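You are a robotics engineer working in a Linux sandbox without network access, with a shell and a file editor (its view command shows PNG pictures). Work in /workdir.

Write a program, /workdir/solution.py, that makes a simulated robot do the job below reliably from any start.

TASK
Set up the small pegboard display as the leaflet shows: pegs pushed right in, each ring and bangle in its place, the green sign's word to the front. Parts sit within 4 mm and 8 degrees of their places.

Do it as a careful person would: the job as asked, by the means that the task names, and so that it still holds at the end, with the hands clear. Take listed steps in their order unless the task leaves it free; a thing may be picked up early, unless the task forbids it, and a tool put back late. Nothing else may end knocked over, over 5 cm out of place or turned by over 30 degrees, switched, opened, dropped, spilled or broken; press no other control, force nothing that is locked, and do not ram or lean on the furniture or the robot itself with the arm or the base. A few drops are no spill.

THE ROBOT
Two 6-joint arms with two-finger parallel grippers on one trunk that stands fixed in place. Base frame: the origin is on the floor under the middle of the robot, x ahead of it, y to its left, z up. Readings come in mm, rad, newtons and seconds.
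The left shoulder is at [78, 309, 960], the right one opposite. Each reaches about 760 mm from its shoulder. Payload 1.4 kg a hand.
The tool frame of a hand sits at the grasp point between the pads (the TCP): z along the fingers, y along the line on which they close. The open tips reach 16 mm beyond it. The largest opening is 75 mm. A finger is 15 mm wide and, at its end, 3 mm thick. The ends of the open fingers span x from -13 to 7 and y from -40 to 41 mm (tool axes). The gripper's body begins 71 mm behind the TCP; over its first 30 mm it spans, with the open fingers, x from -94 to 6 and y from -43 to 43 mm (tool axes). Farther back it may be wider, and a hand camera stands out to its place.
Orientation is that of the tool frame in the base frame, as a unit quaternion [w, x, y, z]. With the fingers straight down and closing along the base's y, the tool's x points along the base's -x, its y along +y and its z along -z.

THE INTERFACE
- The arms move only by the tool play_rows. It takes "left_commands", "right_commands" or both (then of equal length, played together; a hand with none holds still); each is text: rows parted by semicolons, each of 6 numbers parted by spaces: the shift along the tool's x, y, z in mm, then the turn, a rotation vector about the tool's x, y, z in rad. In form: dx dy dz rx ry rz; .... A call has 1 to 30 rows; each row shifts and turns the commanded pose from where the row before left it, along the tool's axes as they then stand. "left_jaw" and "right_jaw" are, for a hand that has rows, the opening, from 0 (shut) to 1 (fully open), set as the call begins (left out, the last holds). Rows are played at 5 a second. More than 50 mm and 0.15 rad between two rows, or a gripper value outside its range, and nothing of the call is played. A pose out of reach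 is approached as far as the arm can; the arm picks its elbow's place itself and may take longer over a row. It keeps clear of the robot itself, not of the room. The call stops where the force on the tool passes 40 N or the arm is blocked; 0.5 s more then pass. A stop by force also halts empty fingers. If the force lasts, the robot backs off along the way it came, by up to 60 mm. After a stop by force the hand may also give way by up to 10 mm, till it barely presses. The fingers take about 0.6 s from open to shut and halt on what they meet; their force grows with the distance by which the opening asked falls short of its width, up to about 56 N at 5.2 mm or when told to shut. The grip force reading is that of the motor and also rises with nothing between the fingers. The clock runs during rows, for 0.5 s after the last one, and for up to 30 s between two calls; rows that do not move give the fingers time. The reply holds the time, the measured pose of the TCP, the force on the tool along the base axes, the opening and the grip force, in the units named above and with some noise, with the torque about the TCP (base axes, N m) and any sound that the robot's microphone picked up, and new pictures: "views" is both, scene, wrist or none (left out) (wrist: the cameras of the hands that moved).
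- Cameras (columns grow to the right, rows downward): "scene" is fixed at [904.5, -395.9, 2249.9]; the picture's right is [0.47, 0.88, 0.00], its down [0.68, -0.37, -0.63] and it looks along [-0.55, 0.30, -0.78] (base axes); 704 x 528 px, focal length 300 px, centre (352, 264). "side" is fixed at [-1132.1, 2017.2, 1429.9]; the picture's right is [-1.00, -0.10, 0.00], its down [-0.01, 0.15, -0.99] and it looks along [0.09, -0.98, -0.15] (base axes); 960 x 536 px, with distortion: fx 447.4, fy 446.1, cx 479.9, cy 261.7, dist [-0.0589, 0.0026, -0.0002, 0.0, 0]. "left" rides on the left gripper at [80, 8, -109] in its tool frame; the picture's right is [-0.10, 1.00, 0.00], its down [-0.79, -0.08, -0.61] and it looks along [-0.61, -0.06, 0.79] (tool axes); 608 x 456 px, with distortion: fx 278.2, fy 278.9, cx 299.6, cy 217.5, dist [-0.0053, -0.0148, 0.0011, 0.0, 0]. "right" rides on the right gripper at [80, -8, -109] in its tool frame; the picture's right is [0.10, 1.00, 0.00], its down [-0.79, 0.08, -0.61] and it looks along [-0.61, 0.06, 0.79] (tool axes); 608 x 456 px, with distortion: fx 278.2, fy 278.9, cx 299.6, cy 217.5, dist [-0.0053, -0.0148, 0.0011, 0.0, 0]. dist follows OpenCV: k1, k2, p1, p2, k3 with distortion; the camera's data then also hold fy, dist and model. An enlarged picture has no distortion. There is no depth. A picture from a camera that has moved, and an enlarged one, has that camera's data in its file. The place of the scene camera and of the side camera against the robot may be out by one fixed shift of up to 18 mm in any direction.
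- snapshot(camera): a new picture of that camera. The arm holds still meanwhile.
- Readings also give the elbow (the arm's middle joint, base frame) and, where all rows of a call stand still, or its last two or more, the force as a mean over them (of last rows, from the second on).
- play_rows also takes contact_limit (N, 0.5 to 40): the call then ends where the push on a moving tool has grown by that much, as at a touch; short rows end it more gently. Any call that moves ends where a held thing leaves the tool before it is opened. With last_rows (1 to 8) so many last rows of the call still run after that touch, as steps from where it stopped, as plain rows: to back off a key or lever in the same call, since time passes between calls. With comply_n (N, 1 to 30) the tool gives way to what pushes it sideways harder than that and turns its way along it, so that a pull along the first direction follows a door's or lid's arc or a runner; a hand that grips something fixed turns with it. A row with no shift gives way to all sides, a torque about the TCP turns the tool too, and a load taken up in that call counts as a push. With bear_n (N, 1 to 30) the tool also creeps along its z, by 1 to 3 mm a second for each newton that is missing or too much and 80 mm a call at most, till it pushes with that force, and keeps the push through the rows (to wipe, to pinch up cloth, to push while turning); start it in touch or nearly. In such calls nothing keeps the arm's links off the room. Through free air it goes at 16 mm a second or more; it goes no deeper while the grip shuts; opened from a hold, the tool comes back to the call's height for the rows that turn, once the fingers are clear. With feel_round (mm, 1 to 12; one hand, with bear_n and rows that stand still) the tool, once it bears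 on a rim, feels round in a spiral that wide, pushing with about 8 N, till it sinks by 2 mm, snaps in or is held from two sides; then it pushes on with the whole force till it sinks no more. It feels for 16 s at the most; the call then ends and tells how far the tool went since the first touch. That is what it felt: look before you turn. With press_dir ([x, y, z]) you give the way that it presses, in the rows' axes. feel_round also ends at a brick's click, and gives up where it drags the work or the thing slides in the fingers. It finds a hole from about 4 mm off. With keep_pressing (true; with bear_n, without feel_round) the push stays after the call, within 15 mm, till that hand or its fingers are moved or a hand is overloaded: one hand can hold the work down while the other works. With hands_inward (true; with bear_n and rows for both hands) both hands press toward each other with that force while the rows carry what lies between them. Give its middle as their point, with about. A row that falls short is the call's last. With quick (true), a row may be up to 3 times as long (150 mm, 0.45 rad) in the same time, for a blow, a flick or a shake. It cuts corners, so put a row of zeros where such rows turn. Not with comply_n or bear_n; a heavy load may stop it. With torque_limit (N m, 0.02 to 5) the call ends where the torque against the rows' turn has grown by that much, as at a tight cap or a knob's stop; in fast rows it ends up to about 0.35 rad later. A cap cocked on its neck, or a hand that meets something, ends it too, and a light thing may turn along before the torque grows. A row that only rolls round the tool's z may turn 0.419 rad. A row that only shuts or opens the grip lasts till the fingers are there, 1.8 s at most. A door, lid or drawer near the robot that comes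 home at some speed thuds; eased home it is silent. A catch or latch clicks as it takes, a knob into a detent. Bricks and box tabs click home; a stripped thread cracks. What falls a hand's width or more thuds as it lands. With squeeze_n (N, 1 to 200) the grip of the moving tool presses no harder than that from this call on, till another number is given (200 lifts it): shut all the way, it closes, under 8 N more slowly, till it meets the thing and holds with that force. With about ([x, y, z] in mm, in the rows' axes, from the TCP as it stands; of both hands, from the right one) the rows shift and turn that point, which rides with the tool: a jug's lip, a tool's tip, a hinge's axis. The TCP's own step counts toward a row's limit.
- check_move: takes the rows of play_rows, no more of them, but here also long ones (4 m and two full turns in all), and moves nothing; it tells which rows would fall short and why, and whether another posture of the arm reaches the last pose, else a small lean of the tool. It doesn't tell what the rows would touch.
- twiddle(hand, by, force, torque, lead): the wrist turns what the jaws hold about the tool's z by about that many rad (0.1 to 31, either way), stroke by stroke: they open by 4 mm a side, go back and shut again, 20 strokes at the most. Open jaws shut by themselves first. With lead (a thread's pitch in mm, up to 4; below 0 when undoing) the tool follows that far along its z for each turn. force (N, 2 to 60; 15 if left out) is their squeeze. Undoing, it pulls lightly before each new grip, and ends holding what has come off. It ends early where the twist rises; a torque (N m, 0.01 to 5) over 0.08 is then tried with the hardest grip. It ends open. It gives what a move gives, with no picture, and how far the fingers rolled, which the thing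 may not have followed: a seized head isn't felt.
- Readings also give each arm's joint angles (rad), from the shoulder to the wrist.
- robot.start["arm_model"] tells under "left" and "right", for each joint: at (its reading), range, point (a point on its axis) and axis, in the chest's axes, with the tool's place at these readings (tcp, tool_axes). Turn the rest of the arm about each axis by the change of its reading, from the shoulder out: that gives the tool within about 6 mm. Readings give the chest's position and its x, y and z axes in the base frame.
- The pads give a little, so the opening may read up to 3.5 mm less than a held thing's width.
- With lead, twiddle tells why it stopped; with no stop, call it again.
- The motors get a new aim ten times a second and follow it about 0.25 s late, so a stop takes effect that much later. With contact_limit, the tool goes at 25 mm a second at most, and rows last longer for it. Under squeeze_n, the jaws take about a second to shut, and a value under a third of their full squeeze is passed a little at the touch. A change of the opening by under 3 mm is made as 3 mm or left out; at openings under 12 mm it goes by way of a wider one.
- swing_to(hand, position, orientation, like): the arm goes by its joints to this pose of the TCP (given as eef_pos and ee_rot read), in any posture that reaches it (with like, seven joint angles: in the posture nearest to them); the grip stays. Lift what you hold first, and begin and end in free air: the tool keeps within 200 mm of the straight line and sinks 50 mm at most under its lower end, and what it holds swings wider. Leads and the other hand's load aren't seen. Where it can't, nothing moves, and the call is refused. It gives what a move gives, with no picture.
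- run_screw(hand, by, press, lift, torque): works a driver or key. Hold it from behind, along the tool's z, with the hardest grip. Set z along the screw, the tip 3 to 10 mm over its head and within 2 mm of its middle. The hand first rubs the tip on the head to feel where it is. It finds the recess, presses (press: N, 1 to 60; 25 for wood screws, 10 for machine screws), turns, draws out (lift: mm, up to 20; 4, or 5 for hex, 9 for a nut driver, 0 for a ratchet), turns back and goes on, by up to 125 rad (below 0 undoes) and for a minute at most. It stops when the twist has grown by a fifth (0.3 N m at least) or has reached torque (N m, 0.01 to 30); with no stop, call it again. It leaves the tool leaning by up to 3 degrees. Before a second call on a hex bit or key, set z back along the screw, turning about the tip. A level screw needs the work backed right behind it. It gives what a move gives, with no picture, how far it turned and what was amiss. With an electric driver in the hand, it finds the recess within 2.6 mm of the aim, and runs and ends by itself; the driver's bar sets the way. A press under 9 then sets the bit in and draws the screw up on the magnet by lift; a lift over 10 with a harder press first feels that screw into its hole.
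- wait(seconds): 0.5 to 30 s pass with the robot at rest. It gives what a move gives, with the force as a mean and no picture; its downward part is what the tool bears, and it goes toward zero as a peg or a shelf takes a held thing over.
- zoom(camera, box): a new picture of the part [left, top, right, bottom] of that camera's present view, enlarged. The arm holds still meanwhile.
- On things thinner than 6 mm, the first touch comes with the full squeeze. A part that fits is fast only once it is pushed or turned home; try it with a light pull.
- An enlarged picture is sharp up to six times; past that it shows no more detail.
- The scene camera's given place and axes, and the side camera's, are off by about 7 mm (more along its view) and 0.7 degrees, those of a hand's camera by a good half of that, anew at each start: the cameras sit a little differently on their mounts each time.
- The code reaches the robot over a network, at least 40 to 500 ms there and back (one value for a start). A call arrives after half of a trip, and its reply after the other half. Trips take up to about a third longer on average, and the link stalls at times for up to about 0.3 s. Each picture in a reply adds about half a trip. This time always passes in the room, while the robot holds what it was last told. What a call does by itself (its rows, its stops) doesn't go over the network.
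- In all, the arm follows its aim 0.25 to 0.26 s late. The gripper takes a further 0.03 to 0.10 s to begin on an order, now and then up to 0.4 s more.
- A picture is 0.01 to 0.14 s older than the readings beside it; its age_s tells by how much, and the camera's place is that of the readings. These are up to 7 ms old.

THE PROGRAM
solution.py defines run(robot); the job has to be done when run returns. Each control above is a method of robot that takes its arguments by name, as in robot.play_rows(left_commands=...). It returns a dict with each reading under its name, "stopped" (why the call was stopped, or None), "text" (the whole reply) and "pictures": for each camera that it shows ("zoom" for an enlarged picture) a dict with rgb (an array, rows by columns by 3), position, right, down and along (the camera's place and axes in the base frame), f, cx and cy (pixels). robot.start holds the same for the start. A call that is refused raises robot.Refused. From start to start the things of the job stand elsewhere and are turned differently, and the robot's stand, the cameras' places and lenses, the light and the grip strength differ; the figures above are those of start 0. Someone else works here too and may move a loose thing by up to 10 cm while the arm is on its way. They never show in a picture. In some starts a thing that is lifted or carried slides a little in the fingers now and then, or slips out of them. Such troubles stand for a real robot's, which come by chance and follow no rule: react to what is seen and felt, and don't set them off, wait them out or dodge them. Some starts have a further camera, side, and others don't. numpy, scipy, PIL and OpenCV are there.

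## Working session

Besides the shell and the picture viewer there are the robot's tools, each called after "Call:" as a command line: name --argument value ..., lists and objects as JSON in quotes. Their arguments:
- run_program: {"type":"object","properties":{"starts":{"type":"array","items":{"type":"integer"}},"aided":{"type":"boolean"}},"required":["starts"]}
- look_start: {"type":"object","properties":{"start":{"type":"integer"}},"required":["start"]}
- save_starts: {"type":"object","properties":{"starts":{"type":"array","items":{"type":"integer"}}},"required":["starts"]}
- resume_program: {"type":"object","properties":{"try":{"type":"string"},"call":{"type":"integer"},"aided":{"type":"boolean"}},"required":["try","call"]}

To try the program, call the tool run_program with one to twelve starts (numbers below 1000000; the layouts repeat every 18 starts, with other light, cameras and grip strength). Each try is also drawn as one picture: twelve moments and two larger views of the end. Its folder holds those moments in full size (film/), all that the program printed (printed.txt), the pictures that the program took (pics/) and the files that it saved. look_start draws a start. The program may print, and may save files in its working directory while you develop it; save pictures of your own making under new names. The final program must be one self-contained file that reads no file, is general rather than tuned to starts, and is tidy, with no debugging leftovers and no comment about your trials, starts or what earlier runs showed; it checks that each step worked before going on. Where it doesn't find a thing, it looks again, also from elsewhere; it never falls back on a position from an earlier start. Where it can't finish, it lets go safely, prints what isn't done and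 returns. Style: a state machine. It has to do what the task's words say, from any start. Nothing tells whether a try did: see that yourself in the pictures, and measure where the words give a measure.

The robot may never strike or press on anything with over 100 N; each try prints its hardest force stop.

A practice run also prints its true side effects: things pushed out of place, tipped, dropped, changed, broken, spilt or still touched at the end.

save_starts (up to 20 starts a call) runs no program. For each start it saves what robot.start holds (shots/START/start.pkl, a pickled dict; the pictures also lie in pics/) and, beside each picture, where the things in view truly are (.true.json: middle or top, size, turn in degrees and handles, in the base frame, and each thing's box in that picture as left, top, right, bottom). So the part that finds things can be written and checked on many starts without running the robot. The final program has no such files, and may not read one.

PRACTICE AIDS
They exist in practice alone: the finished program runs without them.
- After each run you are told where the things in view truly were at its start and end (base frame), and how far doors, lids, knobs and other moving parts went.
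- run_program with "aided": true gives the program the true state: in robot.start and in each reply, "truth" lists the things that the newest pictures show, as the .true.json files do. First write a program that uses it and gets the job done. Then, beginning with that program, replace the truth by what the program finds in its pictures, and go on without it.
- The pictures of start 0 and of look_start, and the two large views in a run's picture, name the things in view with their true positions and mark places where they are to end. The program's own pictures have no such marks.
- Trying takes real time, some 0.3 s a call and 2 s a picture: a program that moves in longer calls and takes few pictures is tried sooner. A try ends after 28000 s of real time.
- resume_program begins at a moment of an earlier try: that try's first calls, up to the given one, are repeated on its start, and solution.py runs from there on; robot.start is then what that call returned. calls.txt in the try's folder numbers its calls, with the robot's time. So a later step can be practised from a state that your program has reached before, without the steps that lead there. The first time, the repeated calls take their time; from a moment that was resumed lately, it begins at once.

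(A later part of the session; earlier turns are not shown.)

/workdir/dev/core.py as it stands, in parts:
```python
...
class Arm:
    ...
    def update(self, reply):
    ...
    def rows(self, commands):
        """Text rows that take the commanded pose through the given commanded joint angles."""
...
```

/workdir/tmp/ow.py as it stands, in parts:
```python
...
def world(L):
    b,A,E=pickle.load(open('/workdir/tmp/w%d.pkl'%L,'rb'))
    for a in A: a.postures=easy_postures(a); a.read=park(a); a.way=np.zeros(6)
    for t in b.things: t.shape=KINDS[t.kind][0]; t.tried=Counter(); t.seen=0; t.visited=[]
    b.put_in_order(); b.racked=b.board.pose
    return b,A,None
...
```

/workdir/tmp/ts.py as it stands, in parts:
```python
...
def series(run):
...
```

```bash
cd /workdir/tmp; export OMP_NUM_THREADS=1 OPENBLAS_NUM_THREADS=1; cat > t1.py <<'EOF'
from ts import *
import glob
for f in sorted(glob.glob('/workdir/runs/07[012]*')):
    run=f.split('/')[-1]; rows=[]; last={}
    c=[int(l.split()[0][1:-1]) for l in open(f+'/log.txt') if 'CHECK shelf' in l]
    if not c: continue
    t0=None
    for e,F,out in series(run):
        last.update(out)
        if e['n']>=c[-1] and 'clock' in e['r']:
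            t0=t0 or e['r']['clock']; rows.append([e['r']['clock']-t0]+[last.get(k,[np.nan])[0] for k in('S0','B0','p0','p1','c0','c1')])
    R=np.array(rows)
    print(run[-3:],'t0 %d'%t0,'S',' '.join('%4.1f'%np.median(R[(R[:,0]>=a)&(R[:,0]<a+100),1]) for a in range(0,int(R[-1,0]),100)),'| end B p0 p1 c0 c1',R[-1,2:])
EOF
python t1.py 2>/dev/null; cat dryA.txt
```

```text
121 t0 1365 S -0.8 -0.8 -0.0 -0.0 -0.6 -0.6 -1.4 -1.4 -1.4 -1.4 | end B p0 p1 c0 c1 [-1.8 -1.9 -1.8 -4.  -3.3]
122 t0 1921 S -2.4 -2.4 -2.4 -2.4 -3.0 | end B p0 p1 c0 c1 [-1.  -2.4 -1.9 -4.3 -4.7]
123 t0 1230 S -0.3 -0.3 -1.3 -1.3 -1.0 -1.0 -1.3 -1.3 -1.3 -2.2 | end B p0 p1 c0 c1 [-1.  -1.8 -1.5 -2.2 -4.9]
124 t0 1545 S  0.0  0.0  0.0  0.0  0.0 -0.9 -0.9 -0.9 -0.9 -0.9 | end B p0 p1 c0 c1 [-1.2 -1.7 -1.5 -4.8 -4.1]
125 t0 1205 S  0.4  0.4 -0.5 -0.5 -0.8 -0.8 -1.3 -0.8 -0.8 -0.8 | end B p0 p1 c0 c1 [-0.5 -2.1 -1.1 -2.6 -1.7]
126 t0 1297 S -0.5 -0.5 -0.5 -0.5 -0.5 -0.5 -0.5 -1.2 -1.2 -1.9 -1.9 | end B p0 p1 c0 c1 [-1.2 -0.4 -2.1 -2.7 -4. ]
127 t0 1180 S -0.6 -0.6 -0.6 -0.6 -0.6 -0.6 -1.5 -1.5 -1.5 -1.9 -1.9 | end B p0 p1 c0 c1 [-1.3 -1.5 -1.5 -2.1 -4.4]
128 t0 1464 S -1.7 -1.7 -1.7 -1.7 -0.7 -0.7 -1.7 -1.7 -1.7 -1.7 -2.6 -3.0 -3.0 | end B p0 p1 c0 c1 [-1.1 -2.9 -2.4 -4.6 -3.2]
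129 t0 1537 S -0.1  0.8  0.3  0.3 -0.3 -1.7 -1.7 -1.7 -2.6 -2.6 | end B p0 p1 c0 c1 [-2.1 -2.7 -2.1 -5.6 -4.1]
130 t0 1237 S -0.4 -0.4 -0.4 -0.4 -0.4 -1.3 -1.3 -1.8 -1.8 -1.8 -1.8 -1.8 -2.7 | end B p0 p1 c0 c1 [-2.5 -3.5 -2.4 -3.6 -5.7]
131 t0 1286 S -0.8 -0.8 -0.8 | end B p0 p1 c0 c1 [-2.2 -0.6 -1.8  nan  nan]
132 t0 1282 S -0.8  0.2  0.2 -0.2 -0.2 -0.2 -0.2 -1.1 | end B p0 p1 c0 c1 [-1.  -1.8 -1.5 -2.9 -3. ]
133 t0 2752 S -3.7 -3.7 -4.2 -4.2 -4.2 | end B p0 p1 c0 c1 [ -1.6  -5.   -3.  -10.1  -4.6]
134 t0 1837 S  0.1  1.0  0.5  0.5  0.5  0.5 -0.4 -0.4 -0.4 -0.4 -0.4 -1.3 -1.3 | end B p0 p1 c0 c1 [-1.1 -1.2 -1.9 -2.9 -5.4]
135 t0 1167 S  0.1  0.1  0.1  0.1  0.1  0.1  0.1  0.1  0.1  0.1  0.1 | end B p0 p1 c0 c1 [-1.  -1.8 -1.5 -2.1 -0.6]
136 t0 1776 S -0.8 -0.8 -0.1 -0.1 -0.1 -0.1 | end B p0 p1 c0 c1 [-2.  -1.3 -1.2 -1.7 -0.6]
137 t0 1187 S  0.1  0.1  0.1  0.1 -0.2 -1.2 -1.2 -1.2 -1.2 -2.1 | end B p0 p1 c0 c1 [-1.2 -2.1 -1.8 -3.8 -3.8]
138 t0 1730 S -0.5 -0.5  0.4 -1.9 -1.9 -1.9 -1.9 -1.9 -2.4 -2.4 -3.2 -3.2 | end B p0 p1 c0 c1 [-1.  -5.5 -2.1 -5.6 -5.9]
140 t0 1242 S -1.1 -0.2 -0.2 -1.1 -0.2 -0.8 -1.6 -1.6 -1.6 | end B p0 p1 c0 c1 [-1.6 -3.1 -2.2 -4.5 -2.1]
141 t0 1177 S -0.8 -0.8  0.4 -0.6 -0.6 -0.6 -0.6 -0.6 -0.6 -1.8 -1.8 -2.8 | end B p0 p1 c0 c1 [-1.9 -3.2 -2.5 -5.3 -4.8]
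142 t0 1218 S -0.3  0.1  0.1 -0.8 -0.8 -0.8 -0.8 -0.8 -0.8 -0.8 | end B p0 p1 c0 c1 [-1.9 -2.5 -2.3 -3.2 -4.5]
Traceback (most recent call last):
  File "/workdir/tmp/dry.py", line 58, in <module>
    try: j.run(State.PREPARE)
         ~~~~~^^^^^^^^^^^^^^^
  File "/workdir/dev/job.py", line 122, in run
    state = self.enter(state)
  File "/workdir/tmp/dry.py", line 34, in enter
    try: n=getattr(s,state.name.lower())()
           ~~~~~~~~~~~~~~~~~~~~~~~~~~~~~^^
  File "/workdir/dev/job.py", line 374, in pick
    best = min(best, plan.by_rest(self.aside).pick(), key=lambda choice: choice[0])
                     ~~~~~~~~~~~~~~~~~~~~~~~~~~~~~^^
  File "/workdir/dev/plan.py", line 500, in pick
    misses = sum(np.all(np.abs(tools - T)[..., :3, :] < [0.45, 0.45, 0.45, 20], (-1, -2)) for T in self.thing.missed)
                                                                                                   ^^^^^^^^^^^^^^^^^
AttributeError: 'Thing' object has no attribute 'missed'
L0  [0, 0] 19s 183MB
Traceback (most recent call last):
  File "/workdir/tmp/dry.py", line 58, in <module>
    try: j.run(State.PREPARE)
         ~~~~~^^^^^^^^^^^^^^^
  File "/workdir/dev/job.py", line 122, in run
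    state = self.enter(state)
  File "/workdir/tmp/dry.py", line 34, in enter
    try: n=getattr(s,state.name.lower())()
           ~~~~~~~~~~~~~~~~~~~~~~~~~~~~~^^
  File "/workdir/dev/job.py", line 335, in slide
    if self.approach(arm, foot, grip, lambda: Station(foot.pose, [0 * UP]), 0):
       ~~~~~~~~~~~~~^^^^^^^^^^^^^^^^^^^^^^^^^^^^^^^^^^^^^^^^^^^^^^^^^^^^^^^^^^
  File "/workdir/dev/job.py", line 209, in approach
    thing.missed.append(tool)
    ^^^^^^^^^^^^
AttributeError: 'Thing' object has no attribute 'missed'
L1  [3, 2] 14s 220MB
Traceback (most recent call last):
  File "/workdir/tmp/dry.py", line 58, in <module>
    try: j.run(State.PREPARE)
         ~~~~~^^^^^^^^^^^^^^^
  File "/workdir/dev/job.py", line 122, in run
    state = self.enter(state)
  File "/workdir/tmp/dry.py", line 34, in enter
    try: n=getattr(s,state.name.lower())()
           ~~~~~~~~~~~~~~~~~~~~~~~~~~~~~^^
  File "/workdir/dev/job.py", line 335, in slide
    if self.approach(arm, foot, grip, lambda: Station(foot.pose, [0 * UP]), 0):
       ~~~~~~~~~~~~~^^^^^^^^^^^^^^^^^^^^^^^^^^^^^^^^^^^^^^^^^^^^^^^^^^^^^^^^^^
  File "/workdir/dev/job.py", line 209, in approach
    thing.missed.append(tool)
    ^^^^^^^^^^^^
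AttributeError: 'Thing' object has no attribute 'missed'
L2  [3, 2] 14s 220MB
Traceback (most recent call last):
  File "/workdir/tmp/dry.py", line 58, in <module>
    try: j.run(State.PREPARE)
         ~~~~~^^^^^^^^^^^^^^^
  File "/workdir/dev/job.py", line 122, in run
    state = self.enter(state)
  File "/workdir/tmp/dry.py", line 34, in enter
    try: n=getattr(s,state.name.lower())()
           ~~~~~~~~~~~~~~~~~~~~~~~~~~~~~^^
  File "/workdir/dev/job.py", line 374, in pick
    best = min(best, plan.by_rest(self.aside).pick(), key=lambda choice: choice[0])
                     ~~~~~~~~~~~~~~~~~~~~~~~~~~~~~^^
  File "/workdir/dev/plan.py", line 500, in pick
    misses = sum(np.all(np.abs(tools - T)[..., :3, :] < [0.45, 0.45, 0.45, 20], (-1, -2)) for T in self.thing.missed)
                                                                                                   ^^^^^^^^^^^^^^^^^
AttributeError: 'Thing' object has no attribute 'missed'
L3  [0, 0] 17s 227MB
Traceback (most recent call last):
  File "/workdir/tmp/dry.py", line 58, in <module>
    try: j.run(State.PREPARE)
         ~~~~~^^^^^^^^^^^^^^^
  File "/workdir/dev/job.py", line 122, in run
    state = self.enter(state)
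  File "/workdir/tmp/dry.py", line 34, in enter
    try: n=getattr(s,state.name.lower())()
           ~~~~~~~~~~~~~~~~~~~~~~~~~~~~~^^
  File "/workdir/dev/job.py", line 335, in slide
    if self.approach(arm, foot, grip, lambda: Station(foot.pose, [0 * UP]), 0):
       ~~~~~~~~~~~~~^^^^^^^^^^^^^^^^^^^^^^^^^^^^^^^^^^^^^^^^^^^^^^^^^^^^^^^^^^
  File "/workdir/dev/job.py", line 209, in approach
    thing.missed.append(tool)
    ^^^^^^^^^^^^
AttributeError: 'Thing' object has no attribute 'missed'
L4  [3, 2] 14s 227MB
Traceback (most recent call last):
  File "/workdir/tmp/dry.py", line 58, in <module>
    try: j.run(State.PREPARE)
         ~~~~~^^^^^^^^^^^^^^^
  File "/workdir/dev/job.py", line 122, in run
    state = self.enter(state)
  File "/workdir/tmp/dry.py", line 34, in enter
    try: n=getattr(s,state.name.lower())()
           ~~~~~~~~~~~~~~~~~~~~~~~~~~~~~^^
  File "/workdir/dev/job.py", line 335, in slide
    if self.approach(arm, foot, grip, lambda: Station(foot.pose, [0 * UP]), 0):
       ~~~~~~~~~~~~~^^^^^^^^^^^^^^^^^^^^^^^^^^^^^^^^^^^^^^^^^^^^^^^^^^^^^^^^^^
  File "/workdir/dev/job.py", line 209, in approach
    thing.missed.append(tool)
    ^^^^^^^^^^^^
AttributeError: 'Thing' object has no attribute 'missed'
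L5 (PREPARE 15s) [3, 2] 16s 227MB
Traceback (most recent call last):
  File "/workdir/tmp/dry.py", line 58, in <module>
    try: j.run(State.PREPARE)
         ~~~~~^^^^^^^^^^^^^^^
  File "/workdir/dev/job.py", line 122, in run
    state = self.enter(state)
  File "/workdir/tmp/dry.py", line 34, in enter
    try: n=getattr(s,state.name.lower())()
           ~~~~~~~~~~~~~~~~~~~~~~~~~~~~~^^
  File "/workdir/dev/job.py", line 335, in slide
    if self.approach(arm, foot, grip, lambda: Station(foot.pose, [0 * UP]), 0):
       ~~~~~~~~~~~~~^^^^^^^^^^^^^^^^^^^^^^^^^^^^^^^^^^^^^^^^^^^^^^^^^^^^^^^^^^
  File "/workdir/dev/job.py", line 209, in approach
    thing.missed.append(tool)
    ^^^^^^^^^^^^
AttributeError: 'Thing' object has no attribute 'missed'
L6  [3, 2] 16s 227MB
```

```bash
cd /workdir/tmp; export OMP_NUM_THREADS=1 OPENBLAS_NUM_THREADS=1; pkill -f dry.py; grep -n "visited" ow.py; sed -i 's/t.visited=\[\]/t.visited=[]; t.missed=[]/' ow.py; cat ow.py | head -30; (python dry.py 0 1 2 3 4 5 6 7 8 9 10 11 12 13 14 15 16 17 > dryA.txt 2>&1 &) ; cat > t1.py <<'EOF'
from ts import *
import glob
for f in sorted(glob.glob('/workdir/runs/07[02]*')):
    run=f.split('/')[-1]; rows=[]; last={}
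    L=open(f+'/log.txt').read().split('\n')
    def at(s,k=0):
        c=[int(l.split()[0][1:-1]) for l in L if s in l]; return c[k] if c else None
    marks=[at('PICK shelf',-1),at('INSPECT'),at('PLACE sign'),99999]
    if None in marks: continue
    out_=[]
    for e,F,out in series(run):
        last.update(out)
        rows.append([e['n']]+[last.get(k,[np.nan])[0] for k in('B0','p0','p1','p2','p3','p4','p5','b0','b1','b2','b3','G0')])
    R=np.array(rows); v=np.array([R[R[:,0]<=m][-1,1:] for m in marks])
    print(run[-3:],' | '.join(' '.join('%4.1f'%x for x in v[:,k]) for k in (0,1,2,3,4,5,6)),'|| bangles',v[-1,7:11],v[-1,11].round(1))
EOF
python t1.py 2>/dev/null; grep -h "  inspect" ../runs/072*/log.txt | cut -c1-220
```

```text
7:    for t in b.things: t.shape=KINDS[t.kind][0]; t.tried=Counter(); t.seen=0; t.visited=[]
"offline world"
from tr import *
from plan import *
def world(L):
    b,A,E=pickle.load(open('/workdir/tmp/w%d.pkl'%L,'rb'))
    for a in A: a.postures=easy_postures(a); a.read=park(a); a.way=np.zeros(6)
    for t in b.things: t.shape=KINDS[t.kind][0]; t.tried=Counter(); t.seen=0; t.visited=[]; t.missed=[]
    b.put_in_order(); b.racked=b.board.pose
    return b,A,None
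Arm.routes=0; Arm.synchronous=True
121 -0.4 -1.8 -1.8 -1.8 | -1.1 -1.1 -1.9 -1.9 | -1.3 -1.8 -1.8 -1.8 | -1.2 -2.6 -3.3 -3.3 | -0.5 -2.5 -3.3 -3.3 | -0.4 -3.2 -3.2 -3.2 | -1.1 -4.0 -4.0 -4.7 || bangles [-2.  -3.7  nan -3.1] nan
122 -0.2 -1.0 -1.0 -1.0 | -1.5 -1.8 -2.4 -2.4 | -0.8 -1.9 -1.9 -1.9 | -0.6 -1.5 -2.3 -2.3 | -1.5 -2.9 -2.9 -2.9 | -0.2 -2.4 -2.4 -2.4 | -0.6 -2.9 -2.9 -2.9 || bangles [-1.3 -1.6  nan -1.5] nan
123 -0.0 -1.0 -1.0 -1.0 | -0.9 -0.9 -0.9 -1.8 | -0.8 -0.6 -1.5 -1.5 | -0.5 -1.5 -1.5 -1.5 |  0.1 -2.1 -2.8 -2.8 | -0.8 -3.0 -3.0 -3.0 | -0.5 -2.4 -2.4 -2.4 || bangles [-2.2 -3.4  nan -1. ] nan
124  0.2 -0.7 -1.2 -1.2 | -0.9 -0.9 -1.7 -1.7 | -0.6 -1.5 -1.5 -1.5 | -0.4 -1.3 -1.8 -1.8 | -0.9 -1.7 -3.1 -3.1 | -0.2 -1.5 -2.9 -2.9 | -0.9 -1.8 -3.1 -3.1 || bangles [-3.  -2.4  nan -1.6] nan
125 -0.5 -1.9  nan -0.5 | -2.1 -2.1  nan -2.1 | -1.1 -2.4  nan -1.1 | -0.8 -2.2  nan -0.8 | -2.1 -3.5  nan -3.0 | -1.1 -3.3  nan -2.4 | -1.4 -2.7  nan -2.2 || bangles [-1.9 -1.9  nan -2.7] nan
126 -0.4 -1.2  nan -1.2 | -0.4 -0.4  nan -0.4 | -0.7 -0.7  nan -2.1 | -1.1 -2.5  nan -2.5 | -1.0 -2.4  nan -1.8 | -1.3 -2.7  nan -2.7 | -1.7 -3.1  nan -3.1 || bangles [-0.5 -3.5 -3.3 -2.3] -2.0
127 -0.3 -1.3 -1.3 -1.3 | -0.6 -1.5 -1.5 -1.5 | -0.5 -1.5 -1.5 -1.5 | -0.8 -1.7 -1.7 -1.7 | -0.2 -2.5 -2.5 -2.5 | -1.1 -3.0 -3.0 -3.0 | -0.8 -3.0 -3.0 -3.0 || bangles [-1.2 -0.6  nan -1.2] nan
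128 -1.1 -2.1 -2.1 -1.1 | -1.6 -2.0 -2.9 -2.9 | -1.1 -1.5 -2.4 -2.4 | -0.7 -1.6 -1.6 -1.6 | -2.0 -3.3 -4.2 -4.2 | -1.5 -3.7 -3.7 -3.7 | -0.7 -2.9 -2.9 -3.3 || bangles [-2.2 -2.4  nan -0.6] nan
135 -0.0 -1.0 -1.0 -1.0 | -0.8 -1.8 -1.8 -1.8 | -0.5 -0.5 -1.5 -1.5 | -0.2 -1.2 -1.2 -1.2 | -0.6 -3.5 -3.5 -3.5 | -2.2 -4.4 -4.2 -4.4 | -0.2 -3.4 -3.4 -4.4 || bangles [-3.1 -1.6  nan -1.1] nan
137 -0.2 -1.2 -1.2 -1.2 | -1.1 -1.1 -2.1 -2.1 | -0.8 -1.8 -1.8 -1.8 | -0.5 -2.4 -1.5 -1.5 | -0.8 -2.8 -2.8 -2.8 | -0.5 -2.5 -2.5 -2.7 | -1.5 -4.4 -4.4 -4.4 || bangles [-3.4 -1.1  nan -2. ] nan
138 -1.9 -1.0  nan -1.0 | -5.5 -5.5  nan -5.5 | -1.6 -1.6  nan -2.1 | -3.0 -2.2  nan -2.2 | -3.5 -1.9  nan -1.9 | -3.3 -2.4  nan -3.0 | -3.9 -3.6  nan -3.6 || bangles [-0.7 -2.1 -1.6 -0.8] -2.7
140 -0.5 -1.6 -1.6 -1.6 | -0.8 -2.2 -3.1 -3.1 | -1.0 -1.6 -2.2 -2.2 |  0.1 -2.1 -2.1 -2.1 | -1.7 -3.1 -3.9 -3.9 | -0.2 -3.0 -3.0 -3.5 | -0.7 -2.9 -3.5 -3.5 || bangles [-2.2 -3.  -4.  -1.3] nan
141 -0.0 -1.9 -1.9 -1.9 | -1.2 -2.2 -2.2 -3.2 | -0.8 -1.5 -2.5 -2.5 |  0.4 -1.6 -1.6 -1.8 | -1.2 -3.2 -3.2 -3.2 | -0.6 -3.5 -3.5 -3.5 | -0.6 -2.5 -2.5 -2.5 || bangles [-3.  -2.1 -2.6 -2.2] nan
142 -1.1 -1.9 -1.9 -1.9 | -1.6 -1.6 -1.6 -2.5 | -1.0 -2.3 -2.3 -2.3 | -1.3 -2.1 -2.1 -2.1 | -1.2 -3.5 -3.5 -3.5 | -1.4 -2.8 -2.8 -2.8 | -0.8 -3.5 -3.5 -3.5 || bangles [-1.6 -2.8 -3.5 -2.5] nan
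[1014]   inspect board 1.2/1 peg 1.4/3 peg 1.2/2 peg 0.9/2 peg 1.2/3 peg 2.3/2 peg 1.9/2 shelf 2.3/3 cone 0.8/1 cone 1.4/2 ring 0.4/1 ring 0.2/1
[1320]   inspect board 1.3/1 peg 1.5/3 peg 1.6/2 peg 1.6/2 peg 1.6/3 peg 3.0/3 peg 3.5/3 shelf 1.8/3 cone 0.5/1 cone 1.5/1 ring 0.4/1 ring 0.2/1 orange 2.0/2 teal 0.9/3 pink 1.5/3 purple 1.7/3 sign 2.0/1
[930]   inspect board 1.2/1 peg 2.2/3 peg 1.6/3 peg 0.6/2 peg 1.4/2 peg 1.4/2 peg 2.2/2 shelf 1.8/3 cone 1.3/1 cone 0.6/1 ring 0.3/1 ring 0.4/1
[1017]   inspect board 1.0/1 peg 2.2/3 peg 1.6/3 peg 1.1/3 peg 1.7/3 peg 1.3/3 peg 2.1/2 shelf 2.2/3 cone 1.4/1 cone 0.4/1 ring 0.3/0 ring 0.1/0
[1324]   inspect board 1.1/1 peg 2.2/4 peg 1.8/4 peg 1.1/3 peg 1.2/3 peg 0.9/2 peg 2.1/3 shelf 2.8/3 cone 1.2/1 cone 1.0/1 ring 0.5/2 ring 0.5/1 orange 1.8/2 teal 1.6/2 pink 1.5/3 purple 2.0/2 sign 2.0/1
[1191]   inspect board 2.1/1 peg 1.0/2 peg 2.1/3 peg 1.6/3 peg 1.0/2 peg 1.0/2 peg 1.3/3 shelf 2.7/3 cone 0.9/1 cone 0.9/1 ring 0.1/1 ring 0.1/1
[1499]   inspect board 2.1/1 peg 1.0/2 peg 2.3/4 peg 1.4/3 peg 1.0/3 peg 0.9/3 peg 1.7/3 shelf 2.9/3 cone 1.8/1 cone 1.7/0 ring 0.5/1 ring 0.2/2 orange 1.3/2 teal 2.3/4 pink 2.2/1 purple 1.7/2 sign 2.0/1
[1053]   inspect board 1.1/1 peg 3.5/3 peg 1.8/3 peg 1.0/2 peg 0.7/2 peg 0.9/2 peg 0.9/2 shelf 2.1/3 cone 1.1/1 cone 2.2/2 ring 0.4/1 ring 0.1/2
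[1362]   inspect board 1.5/1 peg 2.0/3 peg 2.1/3 peg 1.1/2 peg 1.1/3 peg 1.3/2 peg 1.1/3 shelf 1.9/3 cone 1.3/1 cone 1.7/2 ring 0.2/1 ring 0.3/2 orange 0.9/2 teal 1.0/2 pink 2.1/6 purple 0.2/2 sign 2.7/0
[1024]   inspect board 1.4/1 peg 1.7/3 peg 1.6/3 peg 0.8/2 peg 1.1/2 peg 0.8/2 peg 1.0/3 shelf 2.3/3 cone 1.1/2 cone 1.8/1 ring 0.2/1 ring 0.3/0
[1463]   inspect board 1.6/1 peg 2.1/4 peg 2.2/3 peg 1.5/3 peg 1.6/3 peg 1.4/3 peg 1.2/3 shelf 2.6/3 cone 1.6/1 cone 2.0/1 ring 0.2/1 ring 0.3/2 orange 1.9/2 teal 1.6/3 pink 2.3/2 purple 1.9/2 sign 1.6/0
[1072]   inspect board 1.9/1 peg 1.8/4 peg 2.0/3 peg 1.3/2 peg 1.4/2 peg 1.1/2 peg 1.1/2 shelf 2.3/3 cone 0.5/0 cone 1.4/1 ring 0.1/1 ring 0.1/1
[1391]   inspect board 1.7/1 peg 1.9/4 peg 1.6/4 peg 1.1/2 peg 1.0/3 peg 1.1/2 peg 0.9/3 shelf 1.9/3 cone 0.6/0 cone 1.4/1 ring 0.2/2 ring 0.4/2 orange 1.3/1 teal 1.2/2 pink 2.2/3 purple 1.3/2 sign 0.9/0
```

```bash
cd /workdir; cat tmp/dryA.txt | cut -c1-200 | tail -40; ps aux | grep python | head
```

```text
agent    30421  0.0  0.0   4320  2620 ?        S    13:41   0:00 grep python
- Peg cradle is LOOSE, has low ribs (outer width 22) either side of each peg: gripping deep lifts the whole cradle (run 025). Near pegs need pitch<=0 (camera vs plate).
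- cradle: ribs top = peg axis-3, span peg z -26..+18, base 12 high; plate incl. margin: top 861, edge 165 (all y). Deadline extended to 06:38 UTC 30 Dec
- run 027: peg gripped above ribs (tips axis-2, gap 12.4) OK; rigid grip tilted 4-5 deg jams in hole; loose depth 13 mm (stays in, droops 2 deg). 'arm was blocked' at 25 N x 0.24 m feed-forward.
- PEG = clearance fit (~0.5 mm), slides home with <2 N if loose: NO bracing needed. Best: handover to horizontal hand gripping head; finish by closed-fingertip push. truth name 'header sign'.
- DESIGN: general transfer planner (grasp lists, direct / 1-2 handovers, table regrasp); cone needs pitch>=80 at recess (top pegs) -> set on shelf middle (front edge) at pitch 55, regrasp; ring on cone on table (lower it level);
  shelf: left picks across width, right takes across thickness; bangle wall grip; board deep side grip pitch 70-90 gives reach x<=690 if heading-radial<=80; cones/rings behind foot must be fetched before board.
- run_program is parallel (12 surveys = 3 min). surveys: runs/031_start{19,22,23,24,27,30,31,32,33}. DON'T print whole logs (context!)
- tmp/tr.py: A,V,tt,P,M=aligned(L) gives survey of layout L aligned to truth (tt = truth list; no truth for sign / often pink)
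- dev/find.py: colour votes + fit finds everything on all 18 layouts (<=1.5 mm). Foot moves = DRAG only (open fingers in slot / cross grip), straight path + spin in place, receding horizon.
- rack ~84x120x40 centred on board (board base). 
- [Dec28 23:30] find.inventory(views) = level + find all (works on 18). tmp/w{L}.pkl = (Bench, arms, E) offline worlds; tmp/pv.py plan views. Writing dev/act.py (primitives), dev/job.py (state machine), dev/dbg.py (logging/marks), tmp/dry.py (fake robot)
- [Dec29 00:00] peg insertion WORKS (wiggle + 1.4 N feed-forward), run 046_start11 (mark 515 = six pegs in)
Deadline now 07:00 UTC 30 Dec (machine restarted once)
```

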